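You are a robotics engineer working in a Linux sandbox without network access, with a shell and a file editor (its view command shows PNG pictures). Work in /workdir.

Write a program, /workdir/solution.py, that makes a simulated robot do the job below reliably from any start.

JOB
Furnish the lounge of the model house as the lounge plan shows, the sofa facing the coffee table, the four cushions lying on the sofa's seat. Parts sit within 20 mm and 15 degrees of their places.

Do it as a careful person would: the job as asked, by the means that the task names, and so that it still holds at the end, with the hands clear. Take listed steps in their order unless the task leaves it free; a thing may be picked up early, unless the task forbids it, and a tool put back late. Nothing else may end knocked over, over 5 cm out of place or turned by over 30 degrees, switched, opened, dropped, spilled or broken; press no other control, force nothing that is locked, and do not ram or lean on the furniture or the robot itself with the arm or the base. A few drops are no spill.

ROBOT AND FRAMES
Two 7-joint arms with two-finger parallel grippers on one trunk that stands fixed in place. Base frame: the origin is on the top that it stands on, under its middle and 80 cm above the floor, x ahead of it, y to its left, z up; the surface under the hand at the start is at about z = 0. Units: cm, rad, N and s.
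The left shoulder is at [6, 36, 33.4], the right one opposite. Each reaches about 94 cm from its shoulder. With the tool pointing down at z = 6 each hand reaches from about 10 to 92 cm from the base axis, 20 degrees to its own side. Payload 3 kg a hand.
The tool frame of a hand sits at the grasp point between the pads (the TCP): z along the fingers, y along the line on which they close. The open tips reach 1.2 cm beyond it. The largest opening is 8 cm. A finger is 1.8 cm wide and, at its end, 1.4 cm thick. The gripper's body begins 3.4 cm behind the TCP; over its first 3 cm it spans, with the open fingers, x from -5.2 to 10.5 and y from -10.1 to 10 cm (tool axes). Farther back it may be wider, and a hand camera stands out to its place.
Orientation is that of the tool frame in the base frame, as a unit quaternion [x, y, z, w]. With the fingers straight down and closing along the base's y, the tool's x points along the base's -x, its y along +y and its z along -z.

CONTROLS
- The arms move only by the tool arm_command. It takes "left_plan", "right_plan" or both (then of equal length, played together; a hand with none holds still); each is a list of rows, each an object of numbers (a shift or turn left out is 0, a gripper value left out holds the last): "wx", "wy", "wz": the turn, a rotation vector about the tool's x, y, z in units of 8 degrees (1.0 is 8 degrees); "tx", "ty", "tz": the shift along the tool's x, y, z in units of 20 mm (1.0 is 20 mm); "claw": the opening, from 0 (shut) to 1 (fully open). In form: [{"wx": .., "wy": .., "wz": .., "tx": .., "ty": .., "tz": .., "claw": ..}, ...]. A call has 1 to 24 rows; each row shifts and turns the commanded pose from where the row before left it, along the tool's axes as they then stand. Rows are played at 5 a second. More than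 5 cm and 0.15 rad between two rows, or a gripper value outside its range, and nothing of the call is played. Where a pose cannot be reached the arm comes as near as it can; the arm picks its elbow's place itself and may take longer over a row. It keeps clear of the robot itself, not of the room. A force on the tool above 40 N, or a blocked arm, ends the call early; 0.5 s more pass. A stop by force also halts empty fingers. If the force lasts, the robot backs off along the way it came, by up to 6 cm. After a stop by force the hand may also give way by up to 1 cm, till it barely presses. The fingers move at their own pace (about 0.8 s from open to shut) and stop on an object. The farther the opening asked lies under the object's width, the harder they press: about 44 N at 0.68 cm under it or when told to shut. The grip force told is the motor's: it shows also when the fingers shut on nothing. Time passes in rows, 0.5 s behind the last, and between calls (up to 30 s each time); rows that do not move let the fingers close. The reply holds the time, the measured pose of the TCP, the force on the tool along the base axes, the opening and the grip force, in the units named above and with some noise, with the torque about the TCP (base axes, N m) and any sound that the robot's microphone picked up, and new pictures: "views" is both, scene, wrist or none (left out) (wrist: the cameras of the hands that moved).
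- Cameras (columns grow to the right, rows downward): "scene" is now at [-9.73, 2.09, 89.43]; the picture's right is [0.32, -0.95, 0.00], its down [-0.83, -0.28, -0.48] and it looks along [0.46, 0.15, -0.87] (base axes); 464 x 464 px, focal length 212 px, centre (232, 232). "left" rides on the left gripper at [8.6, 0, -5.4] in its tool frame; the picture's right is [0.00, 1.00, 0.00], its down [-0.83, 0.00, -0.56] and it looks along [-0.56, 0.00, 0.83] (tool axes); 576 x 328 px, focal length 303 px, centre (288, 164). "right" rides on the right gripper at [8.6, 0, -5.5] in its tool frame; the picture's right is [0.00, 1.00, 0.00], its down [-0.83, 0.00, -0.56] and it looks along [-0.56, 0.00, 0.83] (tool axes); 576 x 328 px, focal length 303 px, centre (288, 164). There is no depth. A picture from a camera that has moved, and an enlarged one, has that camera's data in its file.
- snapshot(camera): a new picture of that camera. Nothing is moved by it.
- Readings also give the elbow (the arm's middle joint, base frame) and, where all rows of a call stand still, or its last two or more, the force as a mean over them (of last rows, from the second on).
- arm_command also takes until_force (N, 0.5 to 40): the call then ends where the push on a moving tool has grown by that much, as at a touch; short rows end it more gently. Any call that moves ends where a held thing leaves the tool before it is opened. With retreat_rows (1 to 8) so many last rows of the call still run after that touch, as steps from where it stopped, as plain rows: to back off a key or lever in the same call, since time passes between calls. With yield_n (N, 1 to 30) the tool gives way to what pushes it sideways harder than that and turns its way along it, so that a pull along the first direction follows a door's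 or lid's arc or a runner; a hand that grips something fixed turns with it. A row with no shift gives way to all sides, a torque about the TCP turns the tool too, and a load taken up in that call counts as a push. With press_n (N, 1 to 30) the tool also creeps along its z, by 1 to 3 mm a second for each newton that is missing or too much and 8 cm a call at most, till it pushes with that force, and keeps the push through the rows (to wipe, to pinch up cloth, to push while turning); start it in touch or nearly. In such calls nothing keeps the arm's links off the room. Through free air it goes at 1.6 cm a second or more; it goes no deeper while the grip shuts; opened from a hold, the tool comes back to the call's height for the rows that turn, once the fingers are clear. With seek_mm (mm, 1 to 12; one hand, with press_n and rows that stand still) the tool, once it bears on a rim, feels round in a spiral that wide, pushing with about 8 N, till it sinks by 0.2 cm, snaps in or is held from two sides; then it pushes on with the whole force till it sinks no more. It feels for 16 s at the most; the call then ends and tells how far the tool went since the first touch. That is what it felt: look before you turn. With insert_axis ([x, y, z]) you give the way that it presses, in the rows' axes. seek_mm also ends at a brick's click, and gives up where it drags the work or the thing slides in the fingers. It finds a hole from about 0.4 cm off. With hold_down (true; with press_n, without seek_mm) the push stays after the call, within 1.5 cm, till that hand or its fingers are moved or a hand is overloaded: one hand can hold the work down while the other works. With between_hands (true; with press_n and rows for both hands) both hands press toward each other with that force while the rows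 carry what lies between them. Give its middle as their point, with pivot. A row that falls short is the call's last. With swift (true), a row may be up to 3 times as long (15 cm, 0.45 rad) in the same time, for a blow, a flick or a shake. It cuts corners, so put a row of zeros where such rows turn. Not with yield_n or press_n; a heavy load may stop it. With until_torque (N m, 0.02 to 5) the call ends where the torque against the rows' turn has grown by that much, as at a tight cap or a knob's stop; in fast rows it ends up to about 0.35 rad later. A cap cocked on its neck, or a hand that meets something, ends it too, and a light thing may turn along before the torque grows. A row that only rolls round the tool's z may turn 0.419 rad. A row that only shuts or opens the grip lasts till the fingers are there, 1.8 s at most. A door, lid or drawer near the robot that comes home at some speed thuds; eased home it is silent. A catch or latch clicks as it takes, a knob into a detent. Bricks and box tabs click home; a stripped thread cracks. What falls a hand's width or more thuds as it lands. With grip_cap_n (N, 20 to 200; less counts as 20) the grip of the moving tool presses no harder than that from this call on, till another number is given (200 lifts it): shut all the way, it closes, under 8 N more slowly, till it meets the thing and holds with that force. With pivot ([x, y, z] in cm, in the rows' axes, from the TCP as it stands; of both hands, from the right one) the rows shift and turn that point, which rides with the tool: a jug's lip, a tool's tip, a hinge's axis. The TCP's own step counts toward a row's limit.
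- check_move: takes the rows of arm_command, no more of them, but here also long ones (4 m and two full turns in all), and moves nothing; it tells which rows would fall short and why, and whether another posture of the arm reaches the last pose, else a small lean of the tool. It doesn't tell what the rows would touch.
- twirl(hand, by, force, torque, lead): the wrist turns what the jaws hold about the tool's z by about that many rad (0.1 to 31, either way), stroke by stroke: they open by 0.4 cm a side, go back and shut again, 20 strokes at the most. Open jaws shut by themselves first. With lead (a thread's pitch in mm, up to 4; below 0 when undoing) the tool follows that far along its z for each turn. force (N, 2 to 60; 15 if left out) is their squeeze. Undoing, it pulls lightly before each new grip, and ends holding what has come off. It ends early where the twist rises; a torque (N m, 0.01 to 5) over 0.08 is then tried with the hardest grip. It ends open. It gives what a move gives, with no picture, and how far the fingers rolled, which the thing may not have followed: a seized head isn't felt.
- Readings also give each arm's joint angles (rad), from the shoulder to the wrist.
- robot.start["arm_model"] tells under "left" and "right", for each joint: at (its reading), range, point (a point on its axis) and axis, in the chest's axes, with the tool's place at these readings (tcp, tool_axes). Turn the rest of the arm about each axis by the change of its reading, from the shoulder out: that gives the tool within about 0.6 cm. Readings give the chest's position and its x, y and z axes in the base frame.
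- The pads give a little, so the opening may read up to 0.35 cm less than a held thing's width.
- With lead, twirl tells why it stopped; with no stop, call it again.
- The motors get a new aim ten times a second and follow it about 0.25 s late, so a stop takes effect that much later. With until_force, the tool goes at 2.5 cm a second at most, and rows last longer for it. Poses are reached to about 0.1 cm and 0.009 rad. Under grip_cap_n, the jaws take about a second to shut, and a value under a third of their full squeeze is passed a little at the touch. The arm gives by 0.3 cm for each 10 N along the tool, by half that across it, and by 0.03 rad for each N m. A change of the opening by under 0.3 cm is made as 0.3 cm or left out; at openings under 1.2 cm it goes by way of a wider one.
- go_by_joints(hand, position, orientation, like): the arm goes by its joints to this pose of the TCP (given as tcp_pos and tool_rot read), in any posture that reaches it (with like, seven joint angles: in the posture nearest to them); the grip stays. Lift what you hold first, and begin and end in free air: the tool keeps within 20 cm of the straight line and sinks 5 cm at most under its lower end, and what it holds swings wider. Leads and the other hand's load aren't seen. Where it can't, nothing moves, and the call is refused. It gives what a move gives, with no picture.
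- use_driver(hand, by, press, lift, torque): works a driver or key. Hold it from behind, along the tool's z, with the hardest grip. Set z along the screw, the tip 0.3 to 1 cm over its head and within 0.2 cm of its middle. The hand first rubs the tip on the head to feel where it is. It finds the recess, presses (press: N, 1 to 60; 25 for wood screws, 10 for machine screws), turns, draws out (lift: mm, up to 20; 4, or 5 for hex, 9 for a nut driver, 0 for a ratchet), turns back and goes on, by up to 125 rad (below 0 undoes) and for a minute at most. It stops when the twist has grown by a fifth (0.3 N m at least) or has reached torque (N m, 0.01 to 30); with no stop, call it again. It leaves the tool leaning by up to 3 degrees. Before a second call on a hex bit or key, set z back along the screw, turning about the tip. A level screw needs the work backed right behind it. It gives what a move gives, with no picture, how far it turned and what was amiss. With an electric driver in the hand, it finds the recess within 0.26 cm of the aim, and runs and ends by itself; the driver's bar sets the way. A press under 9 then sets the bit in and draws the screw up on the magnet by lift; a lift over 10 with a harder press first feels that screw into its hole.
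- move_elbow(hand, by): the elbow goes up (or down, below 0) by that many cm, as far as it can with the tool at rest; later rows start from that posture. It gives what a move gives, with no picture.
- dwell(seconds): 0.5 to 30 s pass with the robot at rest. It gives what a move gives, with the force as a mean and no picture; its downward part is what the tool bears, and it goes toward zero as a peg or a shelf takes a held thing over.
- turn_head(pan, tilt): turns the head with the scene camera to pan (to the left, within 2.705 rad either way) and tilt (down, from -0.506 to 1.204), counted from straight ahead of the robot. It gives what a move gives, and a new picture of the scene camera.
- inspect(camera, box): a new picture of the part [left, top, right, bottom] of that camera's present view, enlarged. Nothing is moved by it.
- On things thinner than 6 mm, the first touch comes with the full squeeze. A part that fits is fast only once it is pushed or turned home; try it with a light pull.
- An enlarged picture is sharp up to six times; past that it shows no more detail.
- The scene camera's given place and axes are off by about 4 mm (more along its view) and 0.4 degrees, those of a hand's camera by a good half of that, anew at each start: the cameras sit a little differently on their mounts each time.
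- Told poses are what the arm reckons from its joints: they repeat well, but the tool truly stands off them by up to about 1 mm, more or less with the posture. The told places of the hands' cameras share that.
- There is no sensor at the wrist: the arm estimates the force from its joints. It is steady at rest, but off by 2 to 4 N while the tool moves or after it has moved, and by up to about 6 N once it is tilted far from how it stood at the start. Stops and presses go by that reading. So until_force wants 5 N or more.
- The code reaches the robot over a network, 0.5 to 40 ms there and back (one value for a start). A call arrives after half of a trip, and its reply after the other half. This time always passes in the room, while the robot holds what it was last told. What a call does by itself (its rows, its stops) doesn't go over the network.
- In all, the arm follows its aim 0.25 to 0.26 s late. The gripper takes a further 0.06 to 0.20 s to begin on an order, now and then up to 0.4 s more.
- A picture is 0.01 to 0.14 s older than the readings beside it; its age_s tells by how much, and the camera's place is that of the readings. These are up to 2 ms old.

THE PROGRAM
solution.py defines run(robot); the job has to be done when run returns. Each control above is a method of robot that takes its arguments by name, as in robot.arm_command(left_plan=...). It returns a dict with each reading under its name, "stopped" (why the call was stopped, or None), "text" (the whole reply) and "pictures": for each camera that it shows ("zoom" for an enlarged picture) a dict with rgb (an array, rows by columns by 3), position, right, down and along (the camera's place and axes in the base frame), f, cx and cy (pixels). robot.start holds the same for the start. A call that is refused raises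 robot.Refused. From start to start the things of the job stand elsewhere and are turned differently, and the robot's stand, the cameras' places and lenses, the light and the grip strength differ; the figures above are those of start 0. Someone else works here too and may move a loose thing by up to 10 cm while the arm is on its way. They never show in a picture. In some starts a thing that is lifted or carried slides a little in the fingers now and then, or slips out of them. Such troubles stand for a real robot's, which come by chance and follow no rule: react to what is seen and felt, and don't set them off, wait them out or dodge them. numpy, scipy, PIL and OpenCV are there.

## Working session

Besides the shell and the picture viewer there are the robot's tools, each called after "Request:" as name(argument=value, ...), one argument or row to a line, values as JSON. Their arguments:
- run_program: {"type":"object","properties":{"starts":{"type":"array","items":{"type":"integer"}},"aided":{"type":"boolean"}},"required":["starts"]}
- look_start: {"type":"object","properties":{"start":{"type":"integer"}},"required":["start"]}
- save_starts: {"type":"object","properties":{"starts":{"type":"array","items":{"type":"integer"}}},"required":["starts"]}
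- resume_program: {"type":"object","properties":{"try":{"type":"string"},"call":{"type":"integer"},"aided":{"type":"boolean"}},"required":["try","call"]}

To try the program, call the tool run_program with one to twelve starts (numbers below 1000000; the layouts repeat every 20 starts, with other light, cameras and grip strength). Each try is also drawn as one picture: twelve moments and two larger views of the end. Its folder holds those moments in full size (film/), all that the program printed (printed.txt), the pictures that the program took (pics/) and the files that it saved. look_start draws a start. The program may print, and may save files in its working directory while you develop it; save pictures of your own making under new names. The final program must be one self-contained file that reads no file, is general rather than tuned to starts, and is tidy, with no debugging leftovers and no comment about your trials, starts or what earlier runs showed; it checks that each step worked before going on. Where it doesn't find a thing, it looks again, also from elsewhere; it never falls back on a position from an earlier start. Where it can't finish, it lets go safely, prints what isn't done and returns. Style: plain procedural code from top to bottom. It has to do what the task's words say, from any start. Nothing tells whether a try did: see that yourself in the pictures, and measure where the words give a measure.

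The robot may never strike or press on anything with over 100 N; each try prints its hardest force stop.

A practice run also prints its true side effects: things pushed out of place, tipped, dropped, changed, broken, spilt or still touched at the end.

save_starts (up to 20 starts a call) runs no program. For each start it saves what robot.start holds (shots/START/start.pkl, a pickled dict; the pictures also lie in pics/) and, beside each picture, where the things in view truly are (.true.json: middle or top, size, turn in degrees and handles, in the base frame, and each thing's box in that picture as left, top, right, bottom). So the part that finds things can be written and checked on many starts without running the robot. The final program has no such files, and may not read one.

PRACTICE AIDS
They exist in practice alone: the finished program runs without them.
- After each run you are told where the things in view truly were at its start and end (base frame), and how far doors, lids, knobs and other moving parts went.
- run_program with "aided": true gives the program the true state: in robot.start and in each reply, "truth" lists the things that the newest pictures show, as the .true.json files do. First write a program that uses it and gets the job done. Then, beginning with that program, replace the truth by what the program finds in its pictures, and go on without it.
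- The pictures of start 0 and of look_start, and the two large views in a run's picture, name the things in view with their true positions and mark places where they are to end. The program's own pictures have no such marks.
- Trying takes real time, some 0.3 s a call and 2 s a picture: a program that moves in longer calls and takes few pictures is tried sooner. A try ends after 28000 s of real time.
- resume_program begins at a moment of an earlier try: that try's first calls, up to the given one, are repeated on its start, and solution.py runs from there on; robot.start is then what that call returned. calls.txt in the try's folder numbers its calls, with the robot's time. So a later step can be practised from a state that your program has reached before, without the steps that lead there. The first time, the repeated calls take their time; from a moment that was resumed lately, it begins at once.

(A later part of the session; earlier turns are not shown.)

```bash
cd /workdir && cat src/a_base.py src/b_models.py
```

```text
"""Furnishes the lounge of the model house as the lounge plan shows.

Lengths are in cm and angles in degrees. A pose is a 4 x 4 matrix in the robot's base frame.
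"""
from types import SimpleNamespace

import cv2
import numpy as np
from scipy.ndimage import maximum_filter1d
from scipy.spatial import cKDTree
from scipy.spatial.transform import Rotation


# ---------------------------------------------------------------- geometry

def pose(position=(0, 0, 0), yaw=0.0, pitch=0.0, roll=0.0):
    """Poses from positions and angles; all arguments broadcast."""
    position = np.asarray(position, float)
    yaw, pitch, roll, _ = np.broadcast_arrays(yaw, pitch, roll, position[..., 0])
    angles = np.radians(np.stack([yaw, pitch, roll], -1).reshape(-1, 3))
    result = np.tile(np.eye(4), yaw.shape + (1, 1))
    result[..., :3, :3] = Rotation.from_euler("ZYX", angles).as_matrix().reshape(yaw.shape + (3, 3))
    result[..., :3, 3] = position
    return result


def place(poses, points):
    """The points of a body at each of its poses."""
    return np.asarray(points, float) @ np.swapaxes(poses[..., :3, :3], -1, -2) + poses[..., None, :3, 3]


def raised(poses, height):
    return pose(np.multiply.outer(height, (0, 0, 1))) @ poses


def wrap(angle, period=360):
    return (angle + period / 2) % period - period / 2


def yaw_of(poses):
    return np.degrees(np.arctan2(-poses[..., 0, 1], poses[..., 1, 1]))


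def lean_of(poses):
    """The angle between a pose's z axis and straight up."""
    return np.degrees(np.arccos(np.clip(poses[..., 2, 2], -1, 1)))


def distance(a, b):
    return np.linalg.norm(a[..., :3, 3] - b[..., :3, 3], axis=-1)


def angle_between(a, b):
    return np.degrees(np.arccos(np.clip(((a[..., :3, :3] * b[..., :3, :3]).sum((-1, -2)) - 1) / 2, -1, 1)))


def ramp(value, low, high):
    """0 at low, 1 at high, straight between."""
    return np.clip((value - low) / (high - low), 0, 1)


def grid(*axes):
    return np.stack(np.meshgrid(*axes, indexing="ij"), -1).reshape(-1, len(axes)).astype(float)


def corners(box):
    """Boxes are given as (x0, x1, y0, y1, z0, z1)."""
    return grid(*np.reshape(box, (3, 2)))


def fill(boxes, spacing):
    return np.vstack([grid(*[np.linspace(low, high, int(np.ceil((high - low) / spacing)) + 1)
                             for low, high in np.reshape(box, (3, 2))]) for box in boxes])


def edges(chain, count):
    """Samples (point, direction) along a chain of straight edges, count to each."""
    chain, share = np.array(chain, float), (np.arange(count)[:, None] + 0.5) / count
    return np.vstack([np.hstack([a + share * (b - a), np.tile((b - a) / np.linalg.norm(b - a), (count, 1))])
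                      for a, b in zip(chain, chain[1:])])


def rectangle(x0, x1, y0, y1, z, count):
    return edges([(x0, y0, z), (x1, y0, z), (x1, y1, z), (x0, y1, z), (x0, y0, z)], count)


def circle(radius, z, count):
    angle = np.linspace(0, 2 * np.pi, count, endpoint=False)
    cos, sin = np.cos(angle), np.sin(angle)
    return np.stack([radius * cos, radius * sin, np.full(count, z), -sin, cos, np.zeros(count)], 1)


# ---------------------------------------------------------------- the shapes of the hand, the house and the parts
# A model is what a camera sees of a thing: a list of features (colour class or None for edges, weight, samples).
# Solids are the boxes that it fills. A thing's frame lies under its middle, with x along a part's length.

def finger_model():
    lines = np.vstack([edges([(0.9, 4.05, 0.93), (0.9, 4.85, 0.93)], 8),
                       edges([(0.9, 4.95, 0.8), (0.9, 4.95, -0.5)], 8),
                       edges([(0.9, 4.8, -0.62), (0.9, 4.3, -1.14)], 4),
                       edges([(0.9, 5.45, 0.8), (0.9, 5.45, -0.5)], 4)])
    pad = fill([(0.9, 0.9, 3.9, 4.7, -0.5, 0.7)], 0.4)
    return [("dark", 0.3, np.vstack([pad, pad * [1, -1, 1]])),
            (None, 0.7, np.vstack([lines, lines * [1, -1, 1, 1, -1, 1]]))]


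def finger_solids(opening):
    return [(-half, half, *sorted((side * opening / 2, side * (opening / 2 + thick))), back, front)
            for side in (1, -1)
            for half, thick, back, front in ((0.9, 1.4, -0.7, 1.2), (1.1, 2.0, -1.7, -0.7), (1.3, 2.7, -3.4, -1.7))]


def house_model():
    return [("wood", 0.3, fill([(-19.3, -19.3, -35, 10, 1.2, 1.2), (-19, 4, -35.3, -35.3, 1.2, 1.2)], 2)),
            ("not wood", 0.15, fill([(-22.5, -22.5, -35, 10, 0, 0)], 2)),
            ("grey", 0.15, fill([(-15.2, -11.7, -30.8, -25.9, 9.1, 9.1)], 1.2)),
            (None, 0.4, edges([(-20, 10, 1.2), (-20, -36, 1.2), (10, -36, 1.2)], 24)),
            (None, 0.15, rectangle(-15.74, -11.15, -31.3, -25.4, 9.1, 6))]


def sofa_model():
    arms = [np.vstack([edges([(x, 2.6, 3.7), (x, -2.2, 3.7)], 5) for x in (9.65 * side, 9.25 * side)]) for side in (1, -1)]
    seams = np.vstack([edges([(0, 2.6, 2.1), (0, -1.2, 2.1)], 8), edges([(0, -1.7, 3.75), (0, -2.8, 3.75)], 3)])
    back = np.vstack([edges([(-8, y, 3.7), (8, y, 3.7)], 8) for y in (-1.6, -2.3, -2.85)])
    return [("grey", 0.3, fill([(-9, 9, -2.3, 2.3, 3, 3)], 2.3)), (None, 0.15, arms[0]), (None, 0.15, arms[1]),
            (None, 0.12, seams), (None, 0.2, back), (None, 0.08, edges([(-8, 2.8, 2), (8, 2.8, 2)], 8))]


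def top_model(colour, weight, x, y, z):
    """A level rectangle of one colour, reaching x and y to either side."""
    return [(colour, weight, grid(np.linspace(0.3 - x, x - 0.3, 5), np.linspace(0.3 - y, y - 0.3, 3), [z]))] + [
        (None, 0.2, side) for side in np.split(rectangle(-x, x, -y, y, z, 9), 4)]


def edgewise_cushion_model():
    lens = [(0, -1, 0.4), (0, -0.6, 0.68), (0, 0, 0.79), (0, 0.6, 0.68), (0, 1, 0.4)]
    round_it = grid([0], (-0.8, 0, 0.8), (-0.4, 1.2)), grid([0], (-1.4, 1.4), (0.3, 0.5))
    return [("grey", 0.3, fill([(0, 0, -0.6, 0.6, 0.3, 0.5)], 0.3)), (None, 0.2, edges(lens, 3)),
            (None, 0.2, edges(np.multiply(lens, (1, 1, -1)) + (0, 0, 0.8), 3))] + [("not grey", 0.15, each) for each in round_it]


def lamp_model():
    return [("dark", 0.2, np.vstack([circle(0.75, 0.5, 10), circle(0.35, 0.5, 5)])),
            ("not dark", 0.1, circle(1.8, 0, 12)),
            ("white", 0.04, fill([(-1.33, -1.17, 0.19, 0.35, 0.45, 0.45)], 0.2)),
            (None, 0.03, rectangle(-1.42, -1.05, 0.08, 0.46, 0.5, 2)),
            (None, 0.25, circle(1.05, 0.42, 20)), (None, 0.25, circle(0.77, 8.33, 16)), (None, 0.13, circle(1.1, 6.4, 16))]


def fallen_lamp_model():
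    return [("dark", 0.15, grid([-0.3], np.linspace(-0.8, 0.8, 5), [0.25])),
            ("not dark", 0.15, grid([0], (-0.6, 0.6), np.linspace(1.5, 5.5, 5))),
            ("not dark", 0.08, grid([0], (-1.6, 1.6), [0.25])),
            ("pale", 0.15, grid([-0.6], (-0.5, 0, 0.5), (6.8, 7.4, 8))),
            (None, 0.2, edges([(0, 0, 1), (0, 0, 6)], 15)),
            (None, 0.12, np.vstack([circle(1.05, z, 16)[5:12] for z in (0, 0.48)])),
            (None, 0.1, np.vstack([edges([(0, 1.1 * side, 6.4), (0, 0.77 * side, 8.33)], 6) for side in (1, -1)])),
            (None, 0.1, np.vstack([circle(1.1, 6.4, 16)[5:12], circle(0.77, 8.33, 16)[5:12]]))]


def palm_model():
    blade = np.vstack([circle(0.3, 0, 8), circle(0.12, 0, 3)])[:, [2, 0, 1]]
    stems = ((0, 0.3, 1.62, 10), (72, 0.7, 1.37, 45), (146, 0.5, 1.52, 30), (220, 0.62, 1.6, 40), (286, 0.66, 1.53, 43))
    leaves = [place(pose(yaw=turn) @ pose((out, 0, z), pitch=lean), blade) for turn, out, z, lean in stems]
    return [("leaf", 0.55, np.vstack(leaves)), ("not leaf", 0.3, circle(1.6, 1.5, 12)),
            ("dark", 0.07, circle(0.2, 0.55, 6)), (None, 0.08, circle(0.4, 0.6, 12))]


def fallen_palm_model():
    sides = np.vstack([edges([(0, 0.33 * side, 0), (0, 0.42 * side, 0.6)], 4) for side in (1, -1)])
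    return [("leaf", 0.4, grid([0], (-0.55, 0, 0.55), (1.25, 1.5, 1.75))),
            ("not leaf", 0.2, circle(1.5, 0, 12)[:, [2, 0, 1]] + (0, 0, 1.4)),
            ("grey", 0.25, grid([-0.25], (-0.18, 0, 0.18), (0.15, 0.4))),
            (None, 0.15, np.vstack([sides, circle(0.33, 0, 12)[4:9]]))]


DOWN = pose(pitch=180)
HAND = [(-2.3, 2.3, -10.3, 10.3, -11, -3.4), (-5.4, -2, -2, 2, -9, -4.3), (2, 11, -2.3, 2.3, -11, -4.8),
        (-5.5, 5.5, -5.5, 5.5, -26, -11)]
HAND_POINTS = np.vstack([fill(HAND[:3], 5)] + [circle(5.5, z, 8)[:, :3] for z in (-12, -20, -28)])
PICK_GAP, RELEASE_GAP = 0.9, 0.55
BLUE_TINT = 0.085
SIDE = {"left": 1, "right": -1}
SHOULDER = np.array([6, 36, 33.4])

FLOOR = 1.2
HOUSE_SOLIDS = [(-20, 20, -36, 36, 0, FLOOR),
                (9.95, 17, -6.7, 0.1, 0, 2.9), (10.33, 17, -14.1, 7.35, 0, 2.9),  # hearth
                (11.2, 17, -6.5, -0.2, 0, 7), (12.5, 18.5, -12.2, 5.5, 0, 13.5),  # mantle, fireplace
                (12.5, 18.3, -6.4, -0.26, 0, 41.2),  # chimney
                (16.1, 17.1, -34, 34, 0, 7), (6, 17, -34.5, -33, 0, 7), (6, 17, 33, 34.5, 0, 7),  # walls
                (13.4, 18.5, -33.5, -26.9, 0, 19.5), (13.4, 18.5, 24, 33.5, 0, 19.5),  # back pillars
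                (-15.74, -11.15, -31.3, -25.4, 0, 9.1),  # front pillar
                (-10, 5.6, 13, 24, 0, 5.7),  # dining set
                (-15, 60, -150, -80, 0, 30), (-25, 60, 50, 150, 0, 42), (27, 60, -80, 50, 0, 42)]  # the workshop round it

# rests: the ways a kind of part stands or lies, each with its model. least: the score that a close look must reach.
# key: the point that the camera aims at. symmetry: how many turns about z look alike. grip: the grasp point's height.
# turns, offsets, pitch: the grasps allowed. force: the grip's limit in N. span: its width when taken askew, if it can be.
ROUND = range(0, 360, 15)
SOFA = SimpleNamespace(
    rests=[(pose(), sofa_model())], least=0.68, key=(0, 0, 3), symmetry=1, radius=10.1,
    solids=[(-9.7, 9.7, -2.9, 2.9, 0, 2.1), (-9.7, 9.7, -2.9, -1.6, 0, 3.9),
            (-9.7, -8.3, -2.9, 2.9, 0, 3.9), (8.3, 9.7, -2.9, 2.9, 0, 3.9)],
    grip=1.9, width=5.8, turns=(0, 180), offsets=(0, -2, 2, -4, 4), pitch=24, force=40, span=None)
COFFEE_TABLE = SimpleNamespace(
    rests=[(pose(), top_model("wood", 0.1, 3.4, 1.9, 2.1))], least=0.6, key=(0, 0, 2.1), symmetry=2, radius=3.9,
    solids=[(-3.4, 3.4, -1.9, 1.9, 0, 2.1)],
    grip=2.0, width=3.8, turns=(0, 180), offsets=(0, -1, 1, -2, 2), pitch=24, force=30, span=None)
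CONSOLE = SimpleNamespace(
    rests=[(pose(), top_model("wood", 0.1, 6.2, 1.2, 3.7))], least=0.58, key=(0, 0, 3.7), symmetry=2, radius=6.3,
    solids=[(-6.2, 6.2, -1.2, 1.2, 0, 3.7)],
    grip=3.6, width=2.4, turns=(0, 180), offsets=(0, -1, 1, -2, 2, -3.5, 3.5), pitch=24, force=30, span=None)
CUSHION = SimpleNamespace(
    rests=[(pose(), top_model("grey", 0.3, 1, 1, 0.42)), (pose((0, 0, 1.05), pitch=90), edgewise_cushion_model())],
    least=0.58, key=(0, 0, 0.6), symmetry=4, radius=1.4,
    solids=[(-1.05, 1.05, -1.05, 1.05, 0, 0.8)],
    grip=1.23, width=2.0, turns=(0, 90, 180, 270), offsets=(0, -0.5, 0.5), pitch=48, force=20, span=2.6)
LAMP = SimpleNamespace(
    rests=[(pose(), lamp_model()), (pose((0, 0, 1.1), pitch=90), fallen_lamp_model())],
    least=0.55, key=(0, 0, 3.5), symmetry=1, radius=1.1,
    solids=[(-1.45, 1.05, -1.05, 1.05, 0, 0.5), (-0.2, 0.2, -0.2, 0.2, 0, 7), (-1.1, 1.1, -1.1, 1.1, 6.3, 8.35)],
    grip=7.2, width=2.15, turns=ROUND, offsets=(0,), pitch=84, force=20, span=None)
PALM = SimpleNamespace(
    rests=[(pose(), palm_model()), (pose((0, 0, 0.36), pitch=75), fallen_palm_model())],
    least=0.58, key=(0, 0, 1.5), symmetry=1, radius=1.0,
    solids=[(-0.45, 0.45, -0.45, 0.45, 0, 1), (-0.9, 0.6, -1.05, 1.05, 1, 2.1)],
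    grip=1.35, width=2.0, turns=ROUND, offsets=(0,), pitch=84, force=20, span=2.0)

# The lounge plan in the house's frame, in the order of work: name, kind, spot, what it stands on, and the few
# millimetres toward the coffee table by which it is set off its spot to leave room for a finger.
PLAN = [("lamp", LAMP, (9.25, -16.8, FLOOR), None, 0),
        ("sofa", SOFA, (-1.0, -10.5, FLOOR), None, 0.3),
        ("coffee table", COFFEE_TABLE, (-1.0, -1.8, FLOOR), None, 0),
        ("back blue cushion", CUSHION, (4.8, -9.78, FLOOR + 2.1), "sofa", 0.7),
        ("back grey cushion", CUSHION, (1.0, -9.78, FLOOR + 2.1), "sofa", 0.7),
        ("front grey cushion", CUSHION, (-3.0, -9.78, FLOOR + 2.1), "sofa", 0.7),
        ("front blue cushion", CUSHION, (-6.8, -9.78, FLOOR + 2.1), "sofa", 0.7),
        ("console", CONSOLE, (-1.0, -15.55, FLOOR), None, -0.85),
        ("palm", PALM, (2.5, -15.6, FLOOR + 3.7), "console", 0.05)]

state = SimpleNamespace()
```

```bash
cd /workdir && cat src/g_work.py
```

```text
# ---------------------------------------------------------------- planning one move

def aim(part):
    """The pose to set a part down at: by its spot on the plan, following what it stands on as far as the plan allows."""
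    spot, wanted = state.house @ pose(part.spot), state.house @ pose(part.spot + (0, part.nudge, 0))
    if part.base is not None:
        base = state.parts[part.base]
        turn = wrap(yaw_of(base.pose) - yaw_of(state.house), 360 / base.kind.symmetry)
        wanted = pose((*base.pose[:2, 3], 0), yaw_of(state.house) + turn) @ pose(part.spot + (0, part.nudge, 0) - (*base.spot[:2], 0))
    return pose((spot - wanted)[:3, 3] * (1 - 1.25 / max(1.25, distance(wanted, spot)))) @ wanted


def in_place(part, slack=0.0):
    """Whether a part stands well within the job's limits; a slack of up to 1 comes nearer to them."""
    if part.pose is None or not supported(part):
        return False
    turn = wrap(yaw_of(part.pose) - yaw_of(state.house), 360 / part.kind.symmetry)
    return (distance(part.pose, state.house @ pose(part.spot)) < 1.55 + 0.25 * slack
            and distance(part.pose, aim(part)) < 0.7 + 0.5 * slack and lean_of(part.pose) < 10
            and abs(turn) < min(9 + 4 * slack, 40 * (1 + slack) / part.kind.radius))


def supported(part):
    """Whether what a part is to stand on is in its place."""
    return part.base is None or in_place(state.parts[part.base], 1)


def grasps(part, source, askew):
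    """Tool poses that can take a part lying at a pose, and their costs: square to the part, or askew from any side."""
    kind = part.kind
    foot = max(place(source, corners(kind.solids[0]))[:, 2].min(), (lean_of(source) > 45) * state.fixed[cells(source[:3, 3])])
    if askew:
        source = pose((*place(source, fill(kind.solids, 9)).mean(0)[:2], foot))
    turn, pitch, offset = grid(ROUND if askew else kind.turns, range(-kind.pitch, kind.pitch + 1, 12), [0] if askew else kind.offsets).T
    poses = source @ pose((0, 0, kind.grip), turn) @ pose(np.outer(offset, (1, 0, 0)), pitch=pitch) @ DOWN
    cost = (180 - lean_of(poses)) / 15 + abs(offset) / kind.radius * 3 + 5 * abs(poses[:, 2, 1])
    for failed in part.failed:
        alike = distance(poses, failed) < 0.8
        cost += alike * (4 * (angle_between(poses, failed) < 20) + 2 * (abs(poses[:, :3, 1] @ failed[:3, 1]) > 0.9))
    lift = np.maximum(0, foot + 0.03 - place(poses, corners((-0.9, 0.9, -2, 2, 1.2, 1.2)))[..., 2].min(1))
    usable = (abs(poses[:, 2, 1]) < 0.2) & (lean_of(poses) > 125)
    return raised(poses, lift)[usable], cost[usable]


def crowding(maps, poses, points):
    """A cost that grows as a body comes near the things on the map, and is 100 or more where it runs into them."""
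    points = place(poses, points)
    index = cells(points)
    overlaps = np.array([np.maximum(heights[index] - points[..., 2], 0).max(-1) for heights in maps])
    return (10, 3, 1.2, 0.5) @ np.minimum(overlaps[:4], 1.5) + 0.12 * overlaps[4] + 100 * (overlaps[0] > 1.2)


def plan_moves(part, source, targets, extra=0.0, askew=False):
    """The ways to take a part from a pose to any of the targets, each with its cost."""
    picks, costs = grasps(part, source, askew)
    span = part.kind.span if askew else part.kind.width
    maps = [[widened(heights, margin) for margin in (0, 0.2, 0.5, 0.9, 1.4)] for heights in (height_map(part), height_map())]
    body = fill(HAND[:3], 1.0)
    body = np.vstack([body[(body[:, 2] > -6) | (body[:, 2] < -10.5) | (body[:, 0] < -5)], fill(HAND[3:], 3)])
    fingers = [fill(finger_solids(span + gap), 0.4) for gap in (PICK_GAP, RELEASE_GAP)]
    costs = costs + crowding(maps[0], picks, fingers[0]) + 2 * crowding(maps[1], picks, body)
    kept = np.argsort(costs)[:120]
    picks, costs = picks[kept], costs[kept]
    drops = targets[:, None] @ np.linalg.inv(source) @ picks
    costs = costs + [crowding(maps[0], each, fingers[1]) + 2 * crowding(maps[0], each, body) for each in drops]
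    occupied = (shortfall(maps[0][0], targets, fill(part.kind.solids[:1], 0.5)) > 0.5) & (lean_of(targets) < 45)
    costs += (extra + 100 * occupied)[:, None]
    moves = []
    for hand in SIDE:
        total = costs + (180 - lean_of(drops)) / 15 + abs(twist(hand, picks)[0] - twist(hand, drops)[0]) / 250
        total += sum(np.maximum(strain(hand, poses), strain(hand, raised(poses, 6))) for poses in (picks, drops))
        total += 0.5 * (distance(tool(hand), parking(hand)) < 3)
        moves += [SimpleNamespace(cost=total[best, index], hand=hand, grasp=picks[index], release=drops[best, index], span=span)
                  for index, best in enumerate(total.argmin(0))]
    return moves


def handover_poses(part):
    """Upright poses at a few free, level spots that both arms reach, from where a part can be taken anew."""
    spots = place(state.house, grid(np.arange(-28, 8, 1.0), np.arange(-62, -4, 1.0), [0]))
    spots[:, 2] = state.fixed[cells(spots)]
    heights = height_map(part)
    on_floor, on_bench = [cv2.distanceTransform(np.uint8(abs(heights - z) < 0.1), cv2.DIST_L2, 5) for z in (FLOOR, 0)]
    room = np.maximum(on_floor, on_bench)[cells(spots)] * CELL - part.kind.radius
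    cost = sum(strain(hand, pose(spots + (0, 0, 8)) @ DOWN) for hand in SIDE) + 3 * ramp(room, 6, 0) + 1000 * (room < 0.5)
    cost += np.linalg.norm(spots - part.last_seen, axis=1) / 40
    chosen = []
    for _ in range(3):
        chosen.append(spots[np.argmin(cost)])
        cost += 2 * (np.linalg.norm(spots - chosen[-1], axis=1) < 6)
    return np.vstack([pose(spot, np.arange(0, 360 / part.kind.symmetry, 45)) for spot in chosen])


def choose_move(part, limit):
    """The cheapest move under a limit that the robot can make, or None.

    It goes straight to the part's place, or else to a spot where the other hand or another grasp can take the part.
    A part that has fallen over is first stood up at such a spot. A small part that is hemmed in may be taken there askew."""
    goals, stops = aim(part) @ pose(yaw=np.arange(0, 360, 360 / part.kind.symmetry)), handover_poses(part)
    if lean_of(part.pose) > 45:
        goals, stops = stops, stops @ pose(part.kind.rests[-1][0][:3, 3] - part.pose[:3, 3]) @ part.pose
    onward = np.array([3 + min(move.cost for move in plan_moves(part, stop, goals)) for stop in stops])
    moves = plan_moves(part, part.pose, goals) + plan_moves(part, part.pose, stops, onward)
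    if part.kind.span:
        moves += plan_moves(part, part.pose, stops, onward + 5, askew=True)
    for move in sorted(moves, key=lambda move: move.cost)[:30]:
        if move.cost < limit:
            make_way(move.hand)
            there = route(move.hand, tool(move.hand), hover(part, move.grasp))
            on = route(move.hand, move.grasp, move.release, part, np.linalg.inv(part.pose) @ move.grasp)
            if reachable(move.hand, [*thinned(there, 10), move.grasp, *thinned(on, 11), move.release]):
                return move
    return None


# ---------------------------------------------------------------- making one move

def hover(part, grasp):
    return raised(grasp, 5 + 0.7 * part.kind.radius)


def holding(hand, part):
    return part.kind.width - 0.55 < opening(hand) < part.span + 0.55


def pick(part, hand, grasp):
    """Takes hold of a part after a last look at it. Returns the tool's pose in the part's frame, or None."""
    hold = np.linalg.inv(part.pose) @ grasp
    if not glide(hand, hover(part, grasp)):
        part.failed.append(grasp)
        return None
    seen = glance(hand, part, part.pose)
    if seen is None:
        return None
    note(part, seen)
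    grasp = seen @ hold
    set_jaws(hand, part.span + PICK_GAP)
    spare = 0.3 if part.kind is CUSHION else 0.8
    if follow(hand, [raised(grasp, tool(hand)[2, 3] - grasp[2, 3])]) and lower(hand, grasp) < spare:
        hold = np.linalg.inv(seen) @ tool(hand)
        set_jaws(hand, 0, part.kind.force)
        if holding(hand, part):
            return hold
    part.failed.append(grasp)
    withdraw(hand, part)
    return None


def withdraw(hand, part):
    """Opens the fingers a little and rises straight out of the way."""
    if opening(hand) < part.span + PICK_GAP - 0.2:
        set_jaws(hand, max(opening(hand), part.span - 0.1) + RELEASE_GAP)
    end = hover(part, tool(hand))
    rise(hand, 2.5, 0.7)
    follow(hand, [end], 2)
    rise(hand, max(0, shortfall(widened(height_map(), 1), tool(hand), fill(finger_solids(8) + finger_solids(5), 0.7)) + 1))
    set_jaws(hand, 8)


def carry(part, hand, hold, target):
    """Carries a held part to above a target pose; True if it arrives in the fingers."""
    path = route(hand, tool(hand), target @ hold, part, hold)
    return rise(hand, 1.2, 0.5) and follow(hand, path, 2.0) and holding(hand, part)


def put_down(hand, part, hold):
    """Sets a part that can't be carried on down at the nearest free spot, or else where it is."""
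    options = handover_poses(part)
    carry(part, hand, hold, options[np.argmin(angle_between(options @ hold, tool(hand)))])
    if holding(hand, part):
        lower(hand, raised(tool(hand), hold[2, 3] - tool(hand)[2, 3] - 0.3))


def make_move(part, move):
    """One try at moving a part. Afterwards its pose is known again, or None if it has to be looked for."""
    hand, part.span = move.hand, move.span
    target = move.release @ np.linalg.inv(move.grasp) @ part.pose
    hold = pick(part, hand, move.grasp)
    if hold is None:
        return
    release = target @ hold
    arrived = (carry(part, hand, hold, target) and follow(hand, [raised(release, tool(hand)[2, 3] - release[2, 3])], 1.0)
               and lower(hand, raised(release, -0.3)) < 1.3)
    if holding(hand, part) and not arrived:
        put_down(hand, part, hold)
    resting = tool(hand) @ np.linalg.inv(hold)
    part.pose, part.last_seen = None, place(resting, [part.kind.key])[0]
    part.last_seen[2] = min(part.last_seen[2], 5)
    withdraw(hand, part)
    if distance(resting, target) < 1.5:
        seen = glance(hand, part, raised(resting, target[2, 3] - resting[2, 3]))
        if seen is not None:
            note(part, seen)


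# ---------------------------------------------------------------- the job

def check_lounge():
    """Measures every part in the lounge anew."""
    views = scan(place(state.house, [(0, -10, 3)])[0], 1.4, 90)
    for part in state.parts.values():
        if part.pose is not None and distance(part.pose, state.house @ pose(part.spot)) < 5:
            fits = sightings(part, views, part.last_seen, 1.5)
            if fits:
                note(part, fits[0][0])
            if not in_place(part) or not fits:
                locate(part)


def furnish():
    """Moves the parts in the plan's order, then checks them all, and goes round again for what is amiss.

    A part that is hemmed in on the bench waits for a later round, when its neighbours may be gone."""
    for limit, slack in ((10, 0), (20, 0.3), (90, 0.5), (90, 0.7), (90, 1)):
        for part in state.parts.values():
            for _ in range(4):
                if in_place(part, slack) or not supported(part) or not locate(part) or in_place(part, slack):
                    break
                move = choose_move(part, 90 if state.fixed[cells(part.last_seen)] else limit)
                if move is None:
                    break
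                make_move(part, move)
        check_lounge()
        if all(in_place(part, slack) for part in state.parts.values()):
            return


def let_go():
    """Sets down whatever a hand still holds, opens it and lifts it clear."""
    for hand in SIDE:
        if opening(hand) < 7.5:
            if state.readings[hand + "_grasp_force"] > 5:
                lower(hand, raised(tool(hand), 1.3 - tool(hand)[2, 3]))
                set_jaws(hand, opening(hand) + RELEASE_GAP)
            rise(hand, 10, 1)


def run(robot):
    state.robot, state.readings, state.random = robot, robot.start, np.random.default_rng(0)
    state.cameras, state.parked_joints, state.clutter = {}, {}, np.zeros((0, 3))
    state.parts = {name: SimpleNamespace(name=name, kind=kind, spot=np.array(spot), base=base, nudge=nudge, pose=None,
                                         last_seen=None, failed=[], mistaken=[]) for name, kind, spot, base, nudge in PLAN}
    for hand in SIDE:
        rise(hand, 47 - tool(hand)[2, 3])
    for hand in SIDE:
        follow(hand, [parking(hand)])
        state.parked_joints[hand] = state.readings[hand + "_joint angles"]
        set_jaws(hand, 8)
        calibrate(hand)
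    house = find_house()
    if house is None:
        print("Not done: the model house wasn't found, so nothing was moved.")
        return
    fix_house(house)
    try:
        survey(0)
        furnish()
        for hand in SIDE:
            park(hand)
    except robot.Refused as refusal:
        print("The robot refused a command:", refusal)
        let_go()
    left = [part.name for part in state.parts.values() if not in_place(part, 1)]
    print("Not done: " + ", ".join(left) if left else "The lounge is furnished as the plan shows.")
```

```bash
cd /workdir && cat src/c_see.py src/d_map.py
```

```text
# ---------------------------------------------------------------- matching models to pictures

def blur(image, sigma):
    return cv2.GaussianBlur(image, (0, 0), sigma)


def project(view, points):
    image = points @ view.matrix[:, :3].T + view.matrix[:, 3]
    return image[..., :2] / np.maximum(image[..., 2:], 0.5)


def white_balance(picture):
    """The gains that take a camera's colour cast out: the bluest surfaces in a wide view of the workshop are grey."""
    pixels = blur(picture["rgb"].astype(np.float32), 2).reshape(-1, 3)
    pixels = pixels[(pixels.max(1) < 230) & (pixels.min(1) > 40)]
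    shares = pixels / pixels.mean(1, keepdims=True)
    cool = shares[:, 2] - shares[:, 0]
    return np.clip(1 / np.median(shares[cool > np.percentile(cool, 80)], 0), 0.8, 1.25)


def make_view(picture, camera, hidden):
    """A picture with its projection and its colour classes; hidden lists bodies to mask."""
    axes = np.array([picture["right"], picture["down"], picture["along"]], float)
    eye = np.array(picture["position"], float) + camera.shift @ axes
    lens = np.array([[picture["f"], 0, picture["cx"] - 0.5], [0, picture["f"], picture["cy"] - 0.5], [0, 0, 1]])
    view = SimpleNamespace(eye=eye, axes=axes, f=picture["f"], matrix=lens @ np.column_stack([axes, -axes @ eye]),
                           log=np.log(blur(np.float32(picture["rgb"] * camera.gains), 0.7) + 20), layers={})
    view.free = np.ones(view.log.shape[:2], np.float32)
    for body in hidden:
        cv2.fillConvexPoly(view.free, cv2.convexHull(np.int32(project(view, body))), 0)
    red, green, blue = cv2.split(blur(view.log, 0.6))
    view.tint, greenness = blue - red, green - (red + blue) / 2
    light = np.exp(np.maximum(red, blue)) - 20
    relative = light / np.percentile(light, 75)
    view.colours = {
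        "grey": ramp(view.tint, -0.2, -0.08) * ramp(abs(greenness), 0.11, 0.06) * ramp(light, 245, 225),
        "wood": ramp(view.tint, -0.3, -0.6) * ramp(greenness, -0.1, -0.03) * ramp(red - green, 0.12, 0.22),
        "leaf": ramp(green - red + 0.35 * (green - blue), 0.05, 0.17) * ramp(view.tint, -0.1, -0.25),
        "dark": ramp(relative, 0.55, 0.3),
        "pale": ramp(relative, 0.55, 0.75) * ramp(view.tint, -0.33, -0.2),
        "white": ramp(blue - blur(blue, 5), 0, 0.3) * ramp(view.tint - blur(view.tint, 12), -0.05, 0.15)}
    return view


def layer(view, colour, sigma):
    """One colour class, or for None the edges' direction as a doubled angle, blurred by about sigma pixels."""
    sigma = 0.7 * 2 ** round(np.log2(max(1, sigma / 0.7)))
    if (colour, sigma) not in view.layers:
        if colour:
            found = blur(view.colours[colour.split()[-1]], sigma)
            found = (1 - found if colour.startswith("not") else found) * view.free
        else:
            channels = cv2.transform(view.log, np.array([[0.58, 0.58, 0.58], [-1.5, 0, 1.5], [-2, 4, -2]]))
            dx, dy = [cv2.Sobel(channels, -1, order, 1 - order, scale=1 / 8) for order in (1, 0)]
            xx, yy, xy = [np.einsum("ijk,ijk->ij", a, b) for a, b in ((dx, dx), (dy, dy), (dx, dy))]
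            gain = view.free / (0.7 * blur(xx + yy, sigma) + 0.5 * blur(xx + yy, 3 * sigma) + 4e-4 / sigma)
            found = cv2.merge([blur(xx - yy, sigma) * gain, blur(2 * xy, sigma) * gain])
        view.layers[colour, sigma] = found
    return view.layers[colour, sigma]


def match(model, poses, views, tolerance):
    """How well the views show all of a model's features at each pose, up to about 1; tolerance is the blur in cm."""
    if len(poses) > 6000:
        return np.concatenate([match(model, some, views, tolerance) for some in np.array_split(poses, 4)])
    score = np.zeros(len(poses))
    matrices = [(view.matrix @ poses).astype(np.float32).reshape(-1, 4) for view in views]
    for colour, weight, samples in model:
        total, seen = 0.0, 0.0
        points = np.float32(np.vstack([samples[:, :3].T, np.ones(len(samples))]))
        for view, matrix in zip(views, matrices):
            u, v, depth = (matrix @ points).reshape(len(poses), 3, -1).transpose(1, 0, 2)
            depth = np.maximum(depth, 0.5)
            u, v = u / depth, v / depth
            found = cv2.remap(layer(view, colour, tolerance * view.f / np.median(depth[:, 0])), u, v, cv2.INTER_LINEAR)
            if not colour:
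                du, dv, dw = (matrix[:, :3] @ np.float32(samples[:, 3:].T)).reshape(len(poses), 3, -1).transpose(1, 0, 2)
                du, dv = du - u * dw, dv - v * dw
                found = ((dv * dv - du * du) * found[..., 0] - 2 * du * dv * found[..., 1]) / (du * du + dv * dv + 1e-6)
            total, seen = total + found.sum(1), seen + cv2.remap(view.free, u, v, cv2.INTER_NEAREST).sum(1)
        unseen = np.maximum(0, 0.4 * len(views) * len(samples) - seen)
        support = (total + 0.3 * unseen) / (seen + unseen)
        score += weight * np.log(0.15 + np.maximum(support, 0.1 * support))
    return np.exp(score / sum(weight for _, weight, _ in model)) - 0.15


def refine(model, poses, views, tolerance, spread, pivot=(0, 0, 0)):
    """The best (pose, score) of a narrowing random search round the poses; spread is (xy, z, yaw, lean)."""
    spread, pivot = np.repeat(spread, (2, 1, 1, 2)), np.array(pivot, float)
    for stage in range(10):
        scale = 0.7 ** stage
        best = poses[np.argsort(-match(model, poses, views, tolerance * scale))[:max(3, 24 >> stage)]]
        noise = state.random.normal(size=(400, 6)) * spread * scale * (state.random.random((400, 6)) < 0.7)
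        noise[:len(best)] = 0
        poses = best[np.arange(400) % len(best)]
        middle = place(poses, [pivot])[:, 0]
        poses = pose(middle + noise[:, :3], *noise[:, 3:].T) @ pose(-middle) @ poses
    best = poses[np.argmax(match(model, poses, views, 0.03))]
    return best, match(model, best[None], views, 0.05)[0]


def model_of(kind, lying_at):
    return kind.rests[-1 if lean_of(lying_at) > 45 else 0][1]


def search(kind, views, spots, count, height_doubt):
    """The best fits (pose, score) of a kind of part that stands or lies at any of the spots, best first."""
    fits = []
    for index, (rest, model) in enumerate(kind.rests):
        colour, _, samples = model[0]
        key = place(rest, samples[:, :3]).mean(0)
        keyed = spots[match([(colour, 1, key[None] * (0, 0, 1))], pose(spots), views, 0.3) > 0.25 * (colour != "wood")]
        if not len(keyed):
            continue
        rough, poses = [(shade, weight, points[::2]) for shade, weight, points in model], []
        size = max(abs(place(rest, corners(box))[:, :2] - key[:2]).max() for box in kind.solids)
        for turn in np.arange(0, 360 if index else 360 / kind.symmetry, min(24, np.degrees(0.35 / size))):
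            seeds = np.tile(pose(yaw=turn) @ pose(-key * (1, 1, 0)) @ rest, (len(keyed), 1, 1))
            seeds[:, :3, 3] += keyed
            poses.append(seeds[np.argsort(-match(rough, seeds, views[:3], 0.18))[:200]])
        poses = np.vstack(poses)
        poses = poses[np.argsort(-match(model, poses, views, 0.15))]
        for _ in range(count + 3):
            if len(poses):
                alike = distance(poses, poses[0]) < 1.5
                spread = (0.15, height_doubt, 15 / size, 1.5 * (kind is LAMP))
                fits.append(refine(model, poses[alike][:60], views, 0.15, spread, samples[:, :3].mean(0)))
                poses = poses[~alike]
    return sorted(fits, key=lambda fit: -fit[1])


def detail_of(view):
    """The fine changes of brightness and colour in a view."""
    channels = cv2.transform(view.log, np.array([[0.58, 0.58, 0.58], [-1.5, 0, 1.5], [-0.9, 1.8, -0.9]]))
    return channels - blur(channels, 2.0)


def stereo(views):
    """Points on the edges and patterns of the first view, from a sweep of level planes through all the views."""
    details = [detail_of(view) for view in views]
    size = details[0].shape[1::-1]

    def dot(a, b):
        return cv2.blur(cv2.transform(cv2.multiply(a, b), np.ones((1, 3))), (5, 5))

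    def plane(view, z):
        return view.matrix @ [[1, 0, 0], [0, 1, 0], [0, 0, z], [0, 0, 1]]

    energy = dot(details[0], details[0])
    rows, columns = np.nonzero((energy > 6e-4) & ((details[0] ** 2).sum(2) > 0.5 * energy)
                               & (cv2.erode(views[0].free, np.ones((11, 11))) > 0))
    step = 90 / views[0].f
    levels = np.arange(-0.6, 11, step)
    score = np.zeros((len(levels), len(rows)), np.float32)
    for view, detail in zip(views[1:], details[1:]):
        detail = detail * cv2.erode(view.free, np.ones((7, 7)))[..., None]
        for index, z in enumerate(levels):
            other = cv2.warpPerspective(detail, plane(views[0], z) @ np.linalg.inv(plane(view, z)), size)
            score[index] += (2 * dot(details[0], other) / (energy + dot(other, other) + 2e-4))[rows, columns]
    score /= len(views) - 1
    best = np.clip(score.argmax(0), 1, len(levels) - 2)
    below, peak, above = [score[best + offset, np.arange(len(rows))] for offset in (-1, 0, 1)]
    rival = np.where(abs(np.arange(len(levels))[:, None] - best) > 6, score, -1).max(0)
    sure = (peak > 0.7) & (peak > rival + 0.15)
    z = levels[best] + step * np.clip((above - below) / np.maximum(4 * peak - 2 * (above + below), 1e-3), -1, 1)
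    rays = np.column_stack([columns, rows, np.ones(len(rows))]) @ np.linalg.inv(views[0].matrix[:, :3]).T
    points = (views[0].eye + rays * ((z - views[0].eye[2]) / rays[:, 2])[:, None])[sure]
    return points[cKDTree(points).query(points, 8)[0][:, -1] < 110 / views[0].f]


# ---------------------------------------------------------------- the height map

CELL, MAP_ORIGIN, MAP_SHAPE = 0.2, np.array([-10, -90]), (550, 1050)


def cells(points):
    index = np.int32((points[..., :2] - MAP_ORIGIN) / CELL)
    return np.clip(index[..., 0], 0, MAP_SHAPE[0] - 1), np.clip(index[..., 1], 0, MAP_SHAPE[1] - 1)


def stamp(heights, body, solids):
    for box in solids:
        points = place(body, corners(box))
        outline = cv2.convexHull(np.int32(((points[:, :2] - MAP_ORIGIN) / CELL - 0.5) * 16)[:, ::-1].copy())
        np.maximum(heights, cv2.fillConvexPoly(np.zeros_like(heights), outline, points[:, 2].max(), 8, 4), out=heights)


def height_map(without=None, clutter=True):
    """How high things stand: the house, the parts but one, and what else was seen on the bench."""
    heights = state.fixed.copy()
    for part in state.parts.values():
        if part.pose is not None and part is not without:
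            stamp(heights, part.pose, part.kind.solids)
    if clutter:
        np.maximum.at(heights, cells(state.clutter), state.clutter[:, 2])
    return heights


def widened(heights, margin):
    reach = np.arange(-int(margin / CELL + 0.01), int(margin / CELL + 0.01) + 1) * CELL
    return cv2.dilate(heights, np.uint8(np.hypot(reach[:, None], reach) <= margin + 0.03))


def shortfall(heights, poses, points):
    """How far a body would have to rise from each pose to be clear of the map."""
    points = place(poses, points)
    return (heights[cells(points)] - points[..., 2]).max(-1)


def inside(points, body, solids, margin):
    local = place(np.linalg.inv(body), points)
    return np.any([((local > np.array(box[::2]) - margin) & (local < np.array(box[1::2]) + margin)).all(1)
                   for box in solids], 0)


def in_view(view, points, border=20):
    u, v = np.int32(project(view, points)).T
    rows, columns = view.free.shape
    framed = (u > border) & (u < columns - border) & (v > border) & (v < rows - border)
    return framed & (view.free[np.clip(v, 0, rows - 1), np.clip(u, 0, columns - 1)] > 0)


def map_clutter(views):
    """Replaces what the views cover of the bench by what they show."""
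    points = stereo(views)
    points = points[(points[:, 2] > 0.25) & ~inside(points, state.house, [(-20, 20, -36, 36, 0, 45)], 0.5)]
    covered = np.all([in_view(view, state.clutter) for view in views], 0)
    state.clutter = np.vstack([state.clutter[~covered], points])
    for part in state.parts.values():
        if part.pose is not None:
            note(part, part.pose)


def note(part, found):
    """Records where a part is, and takes it out of the clutter."""
    part.pose, part.last_seen = found, place(found, [part.kind.key])[0]
    state.clutter = state.clutter[~inside(state.clutter, found, part.kind.solids, 0.45)]
```

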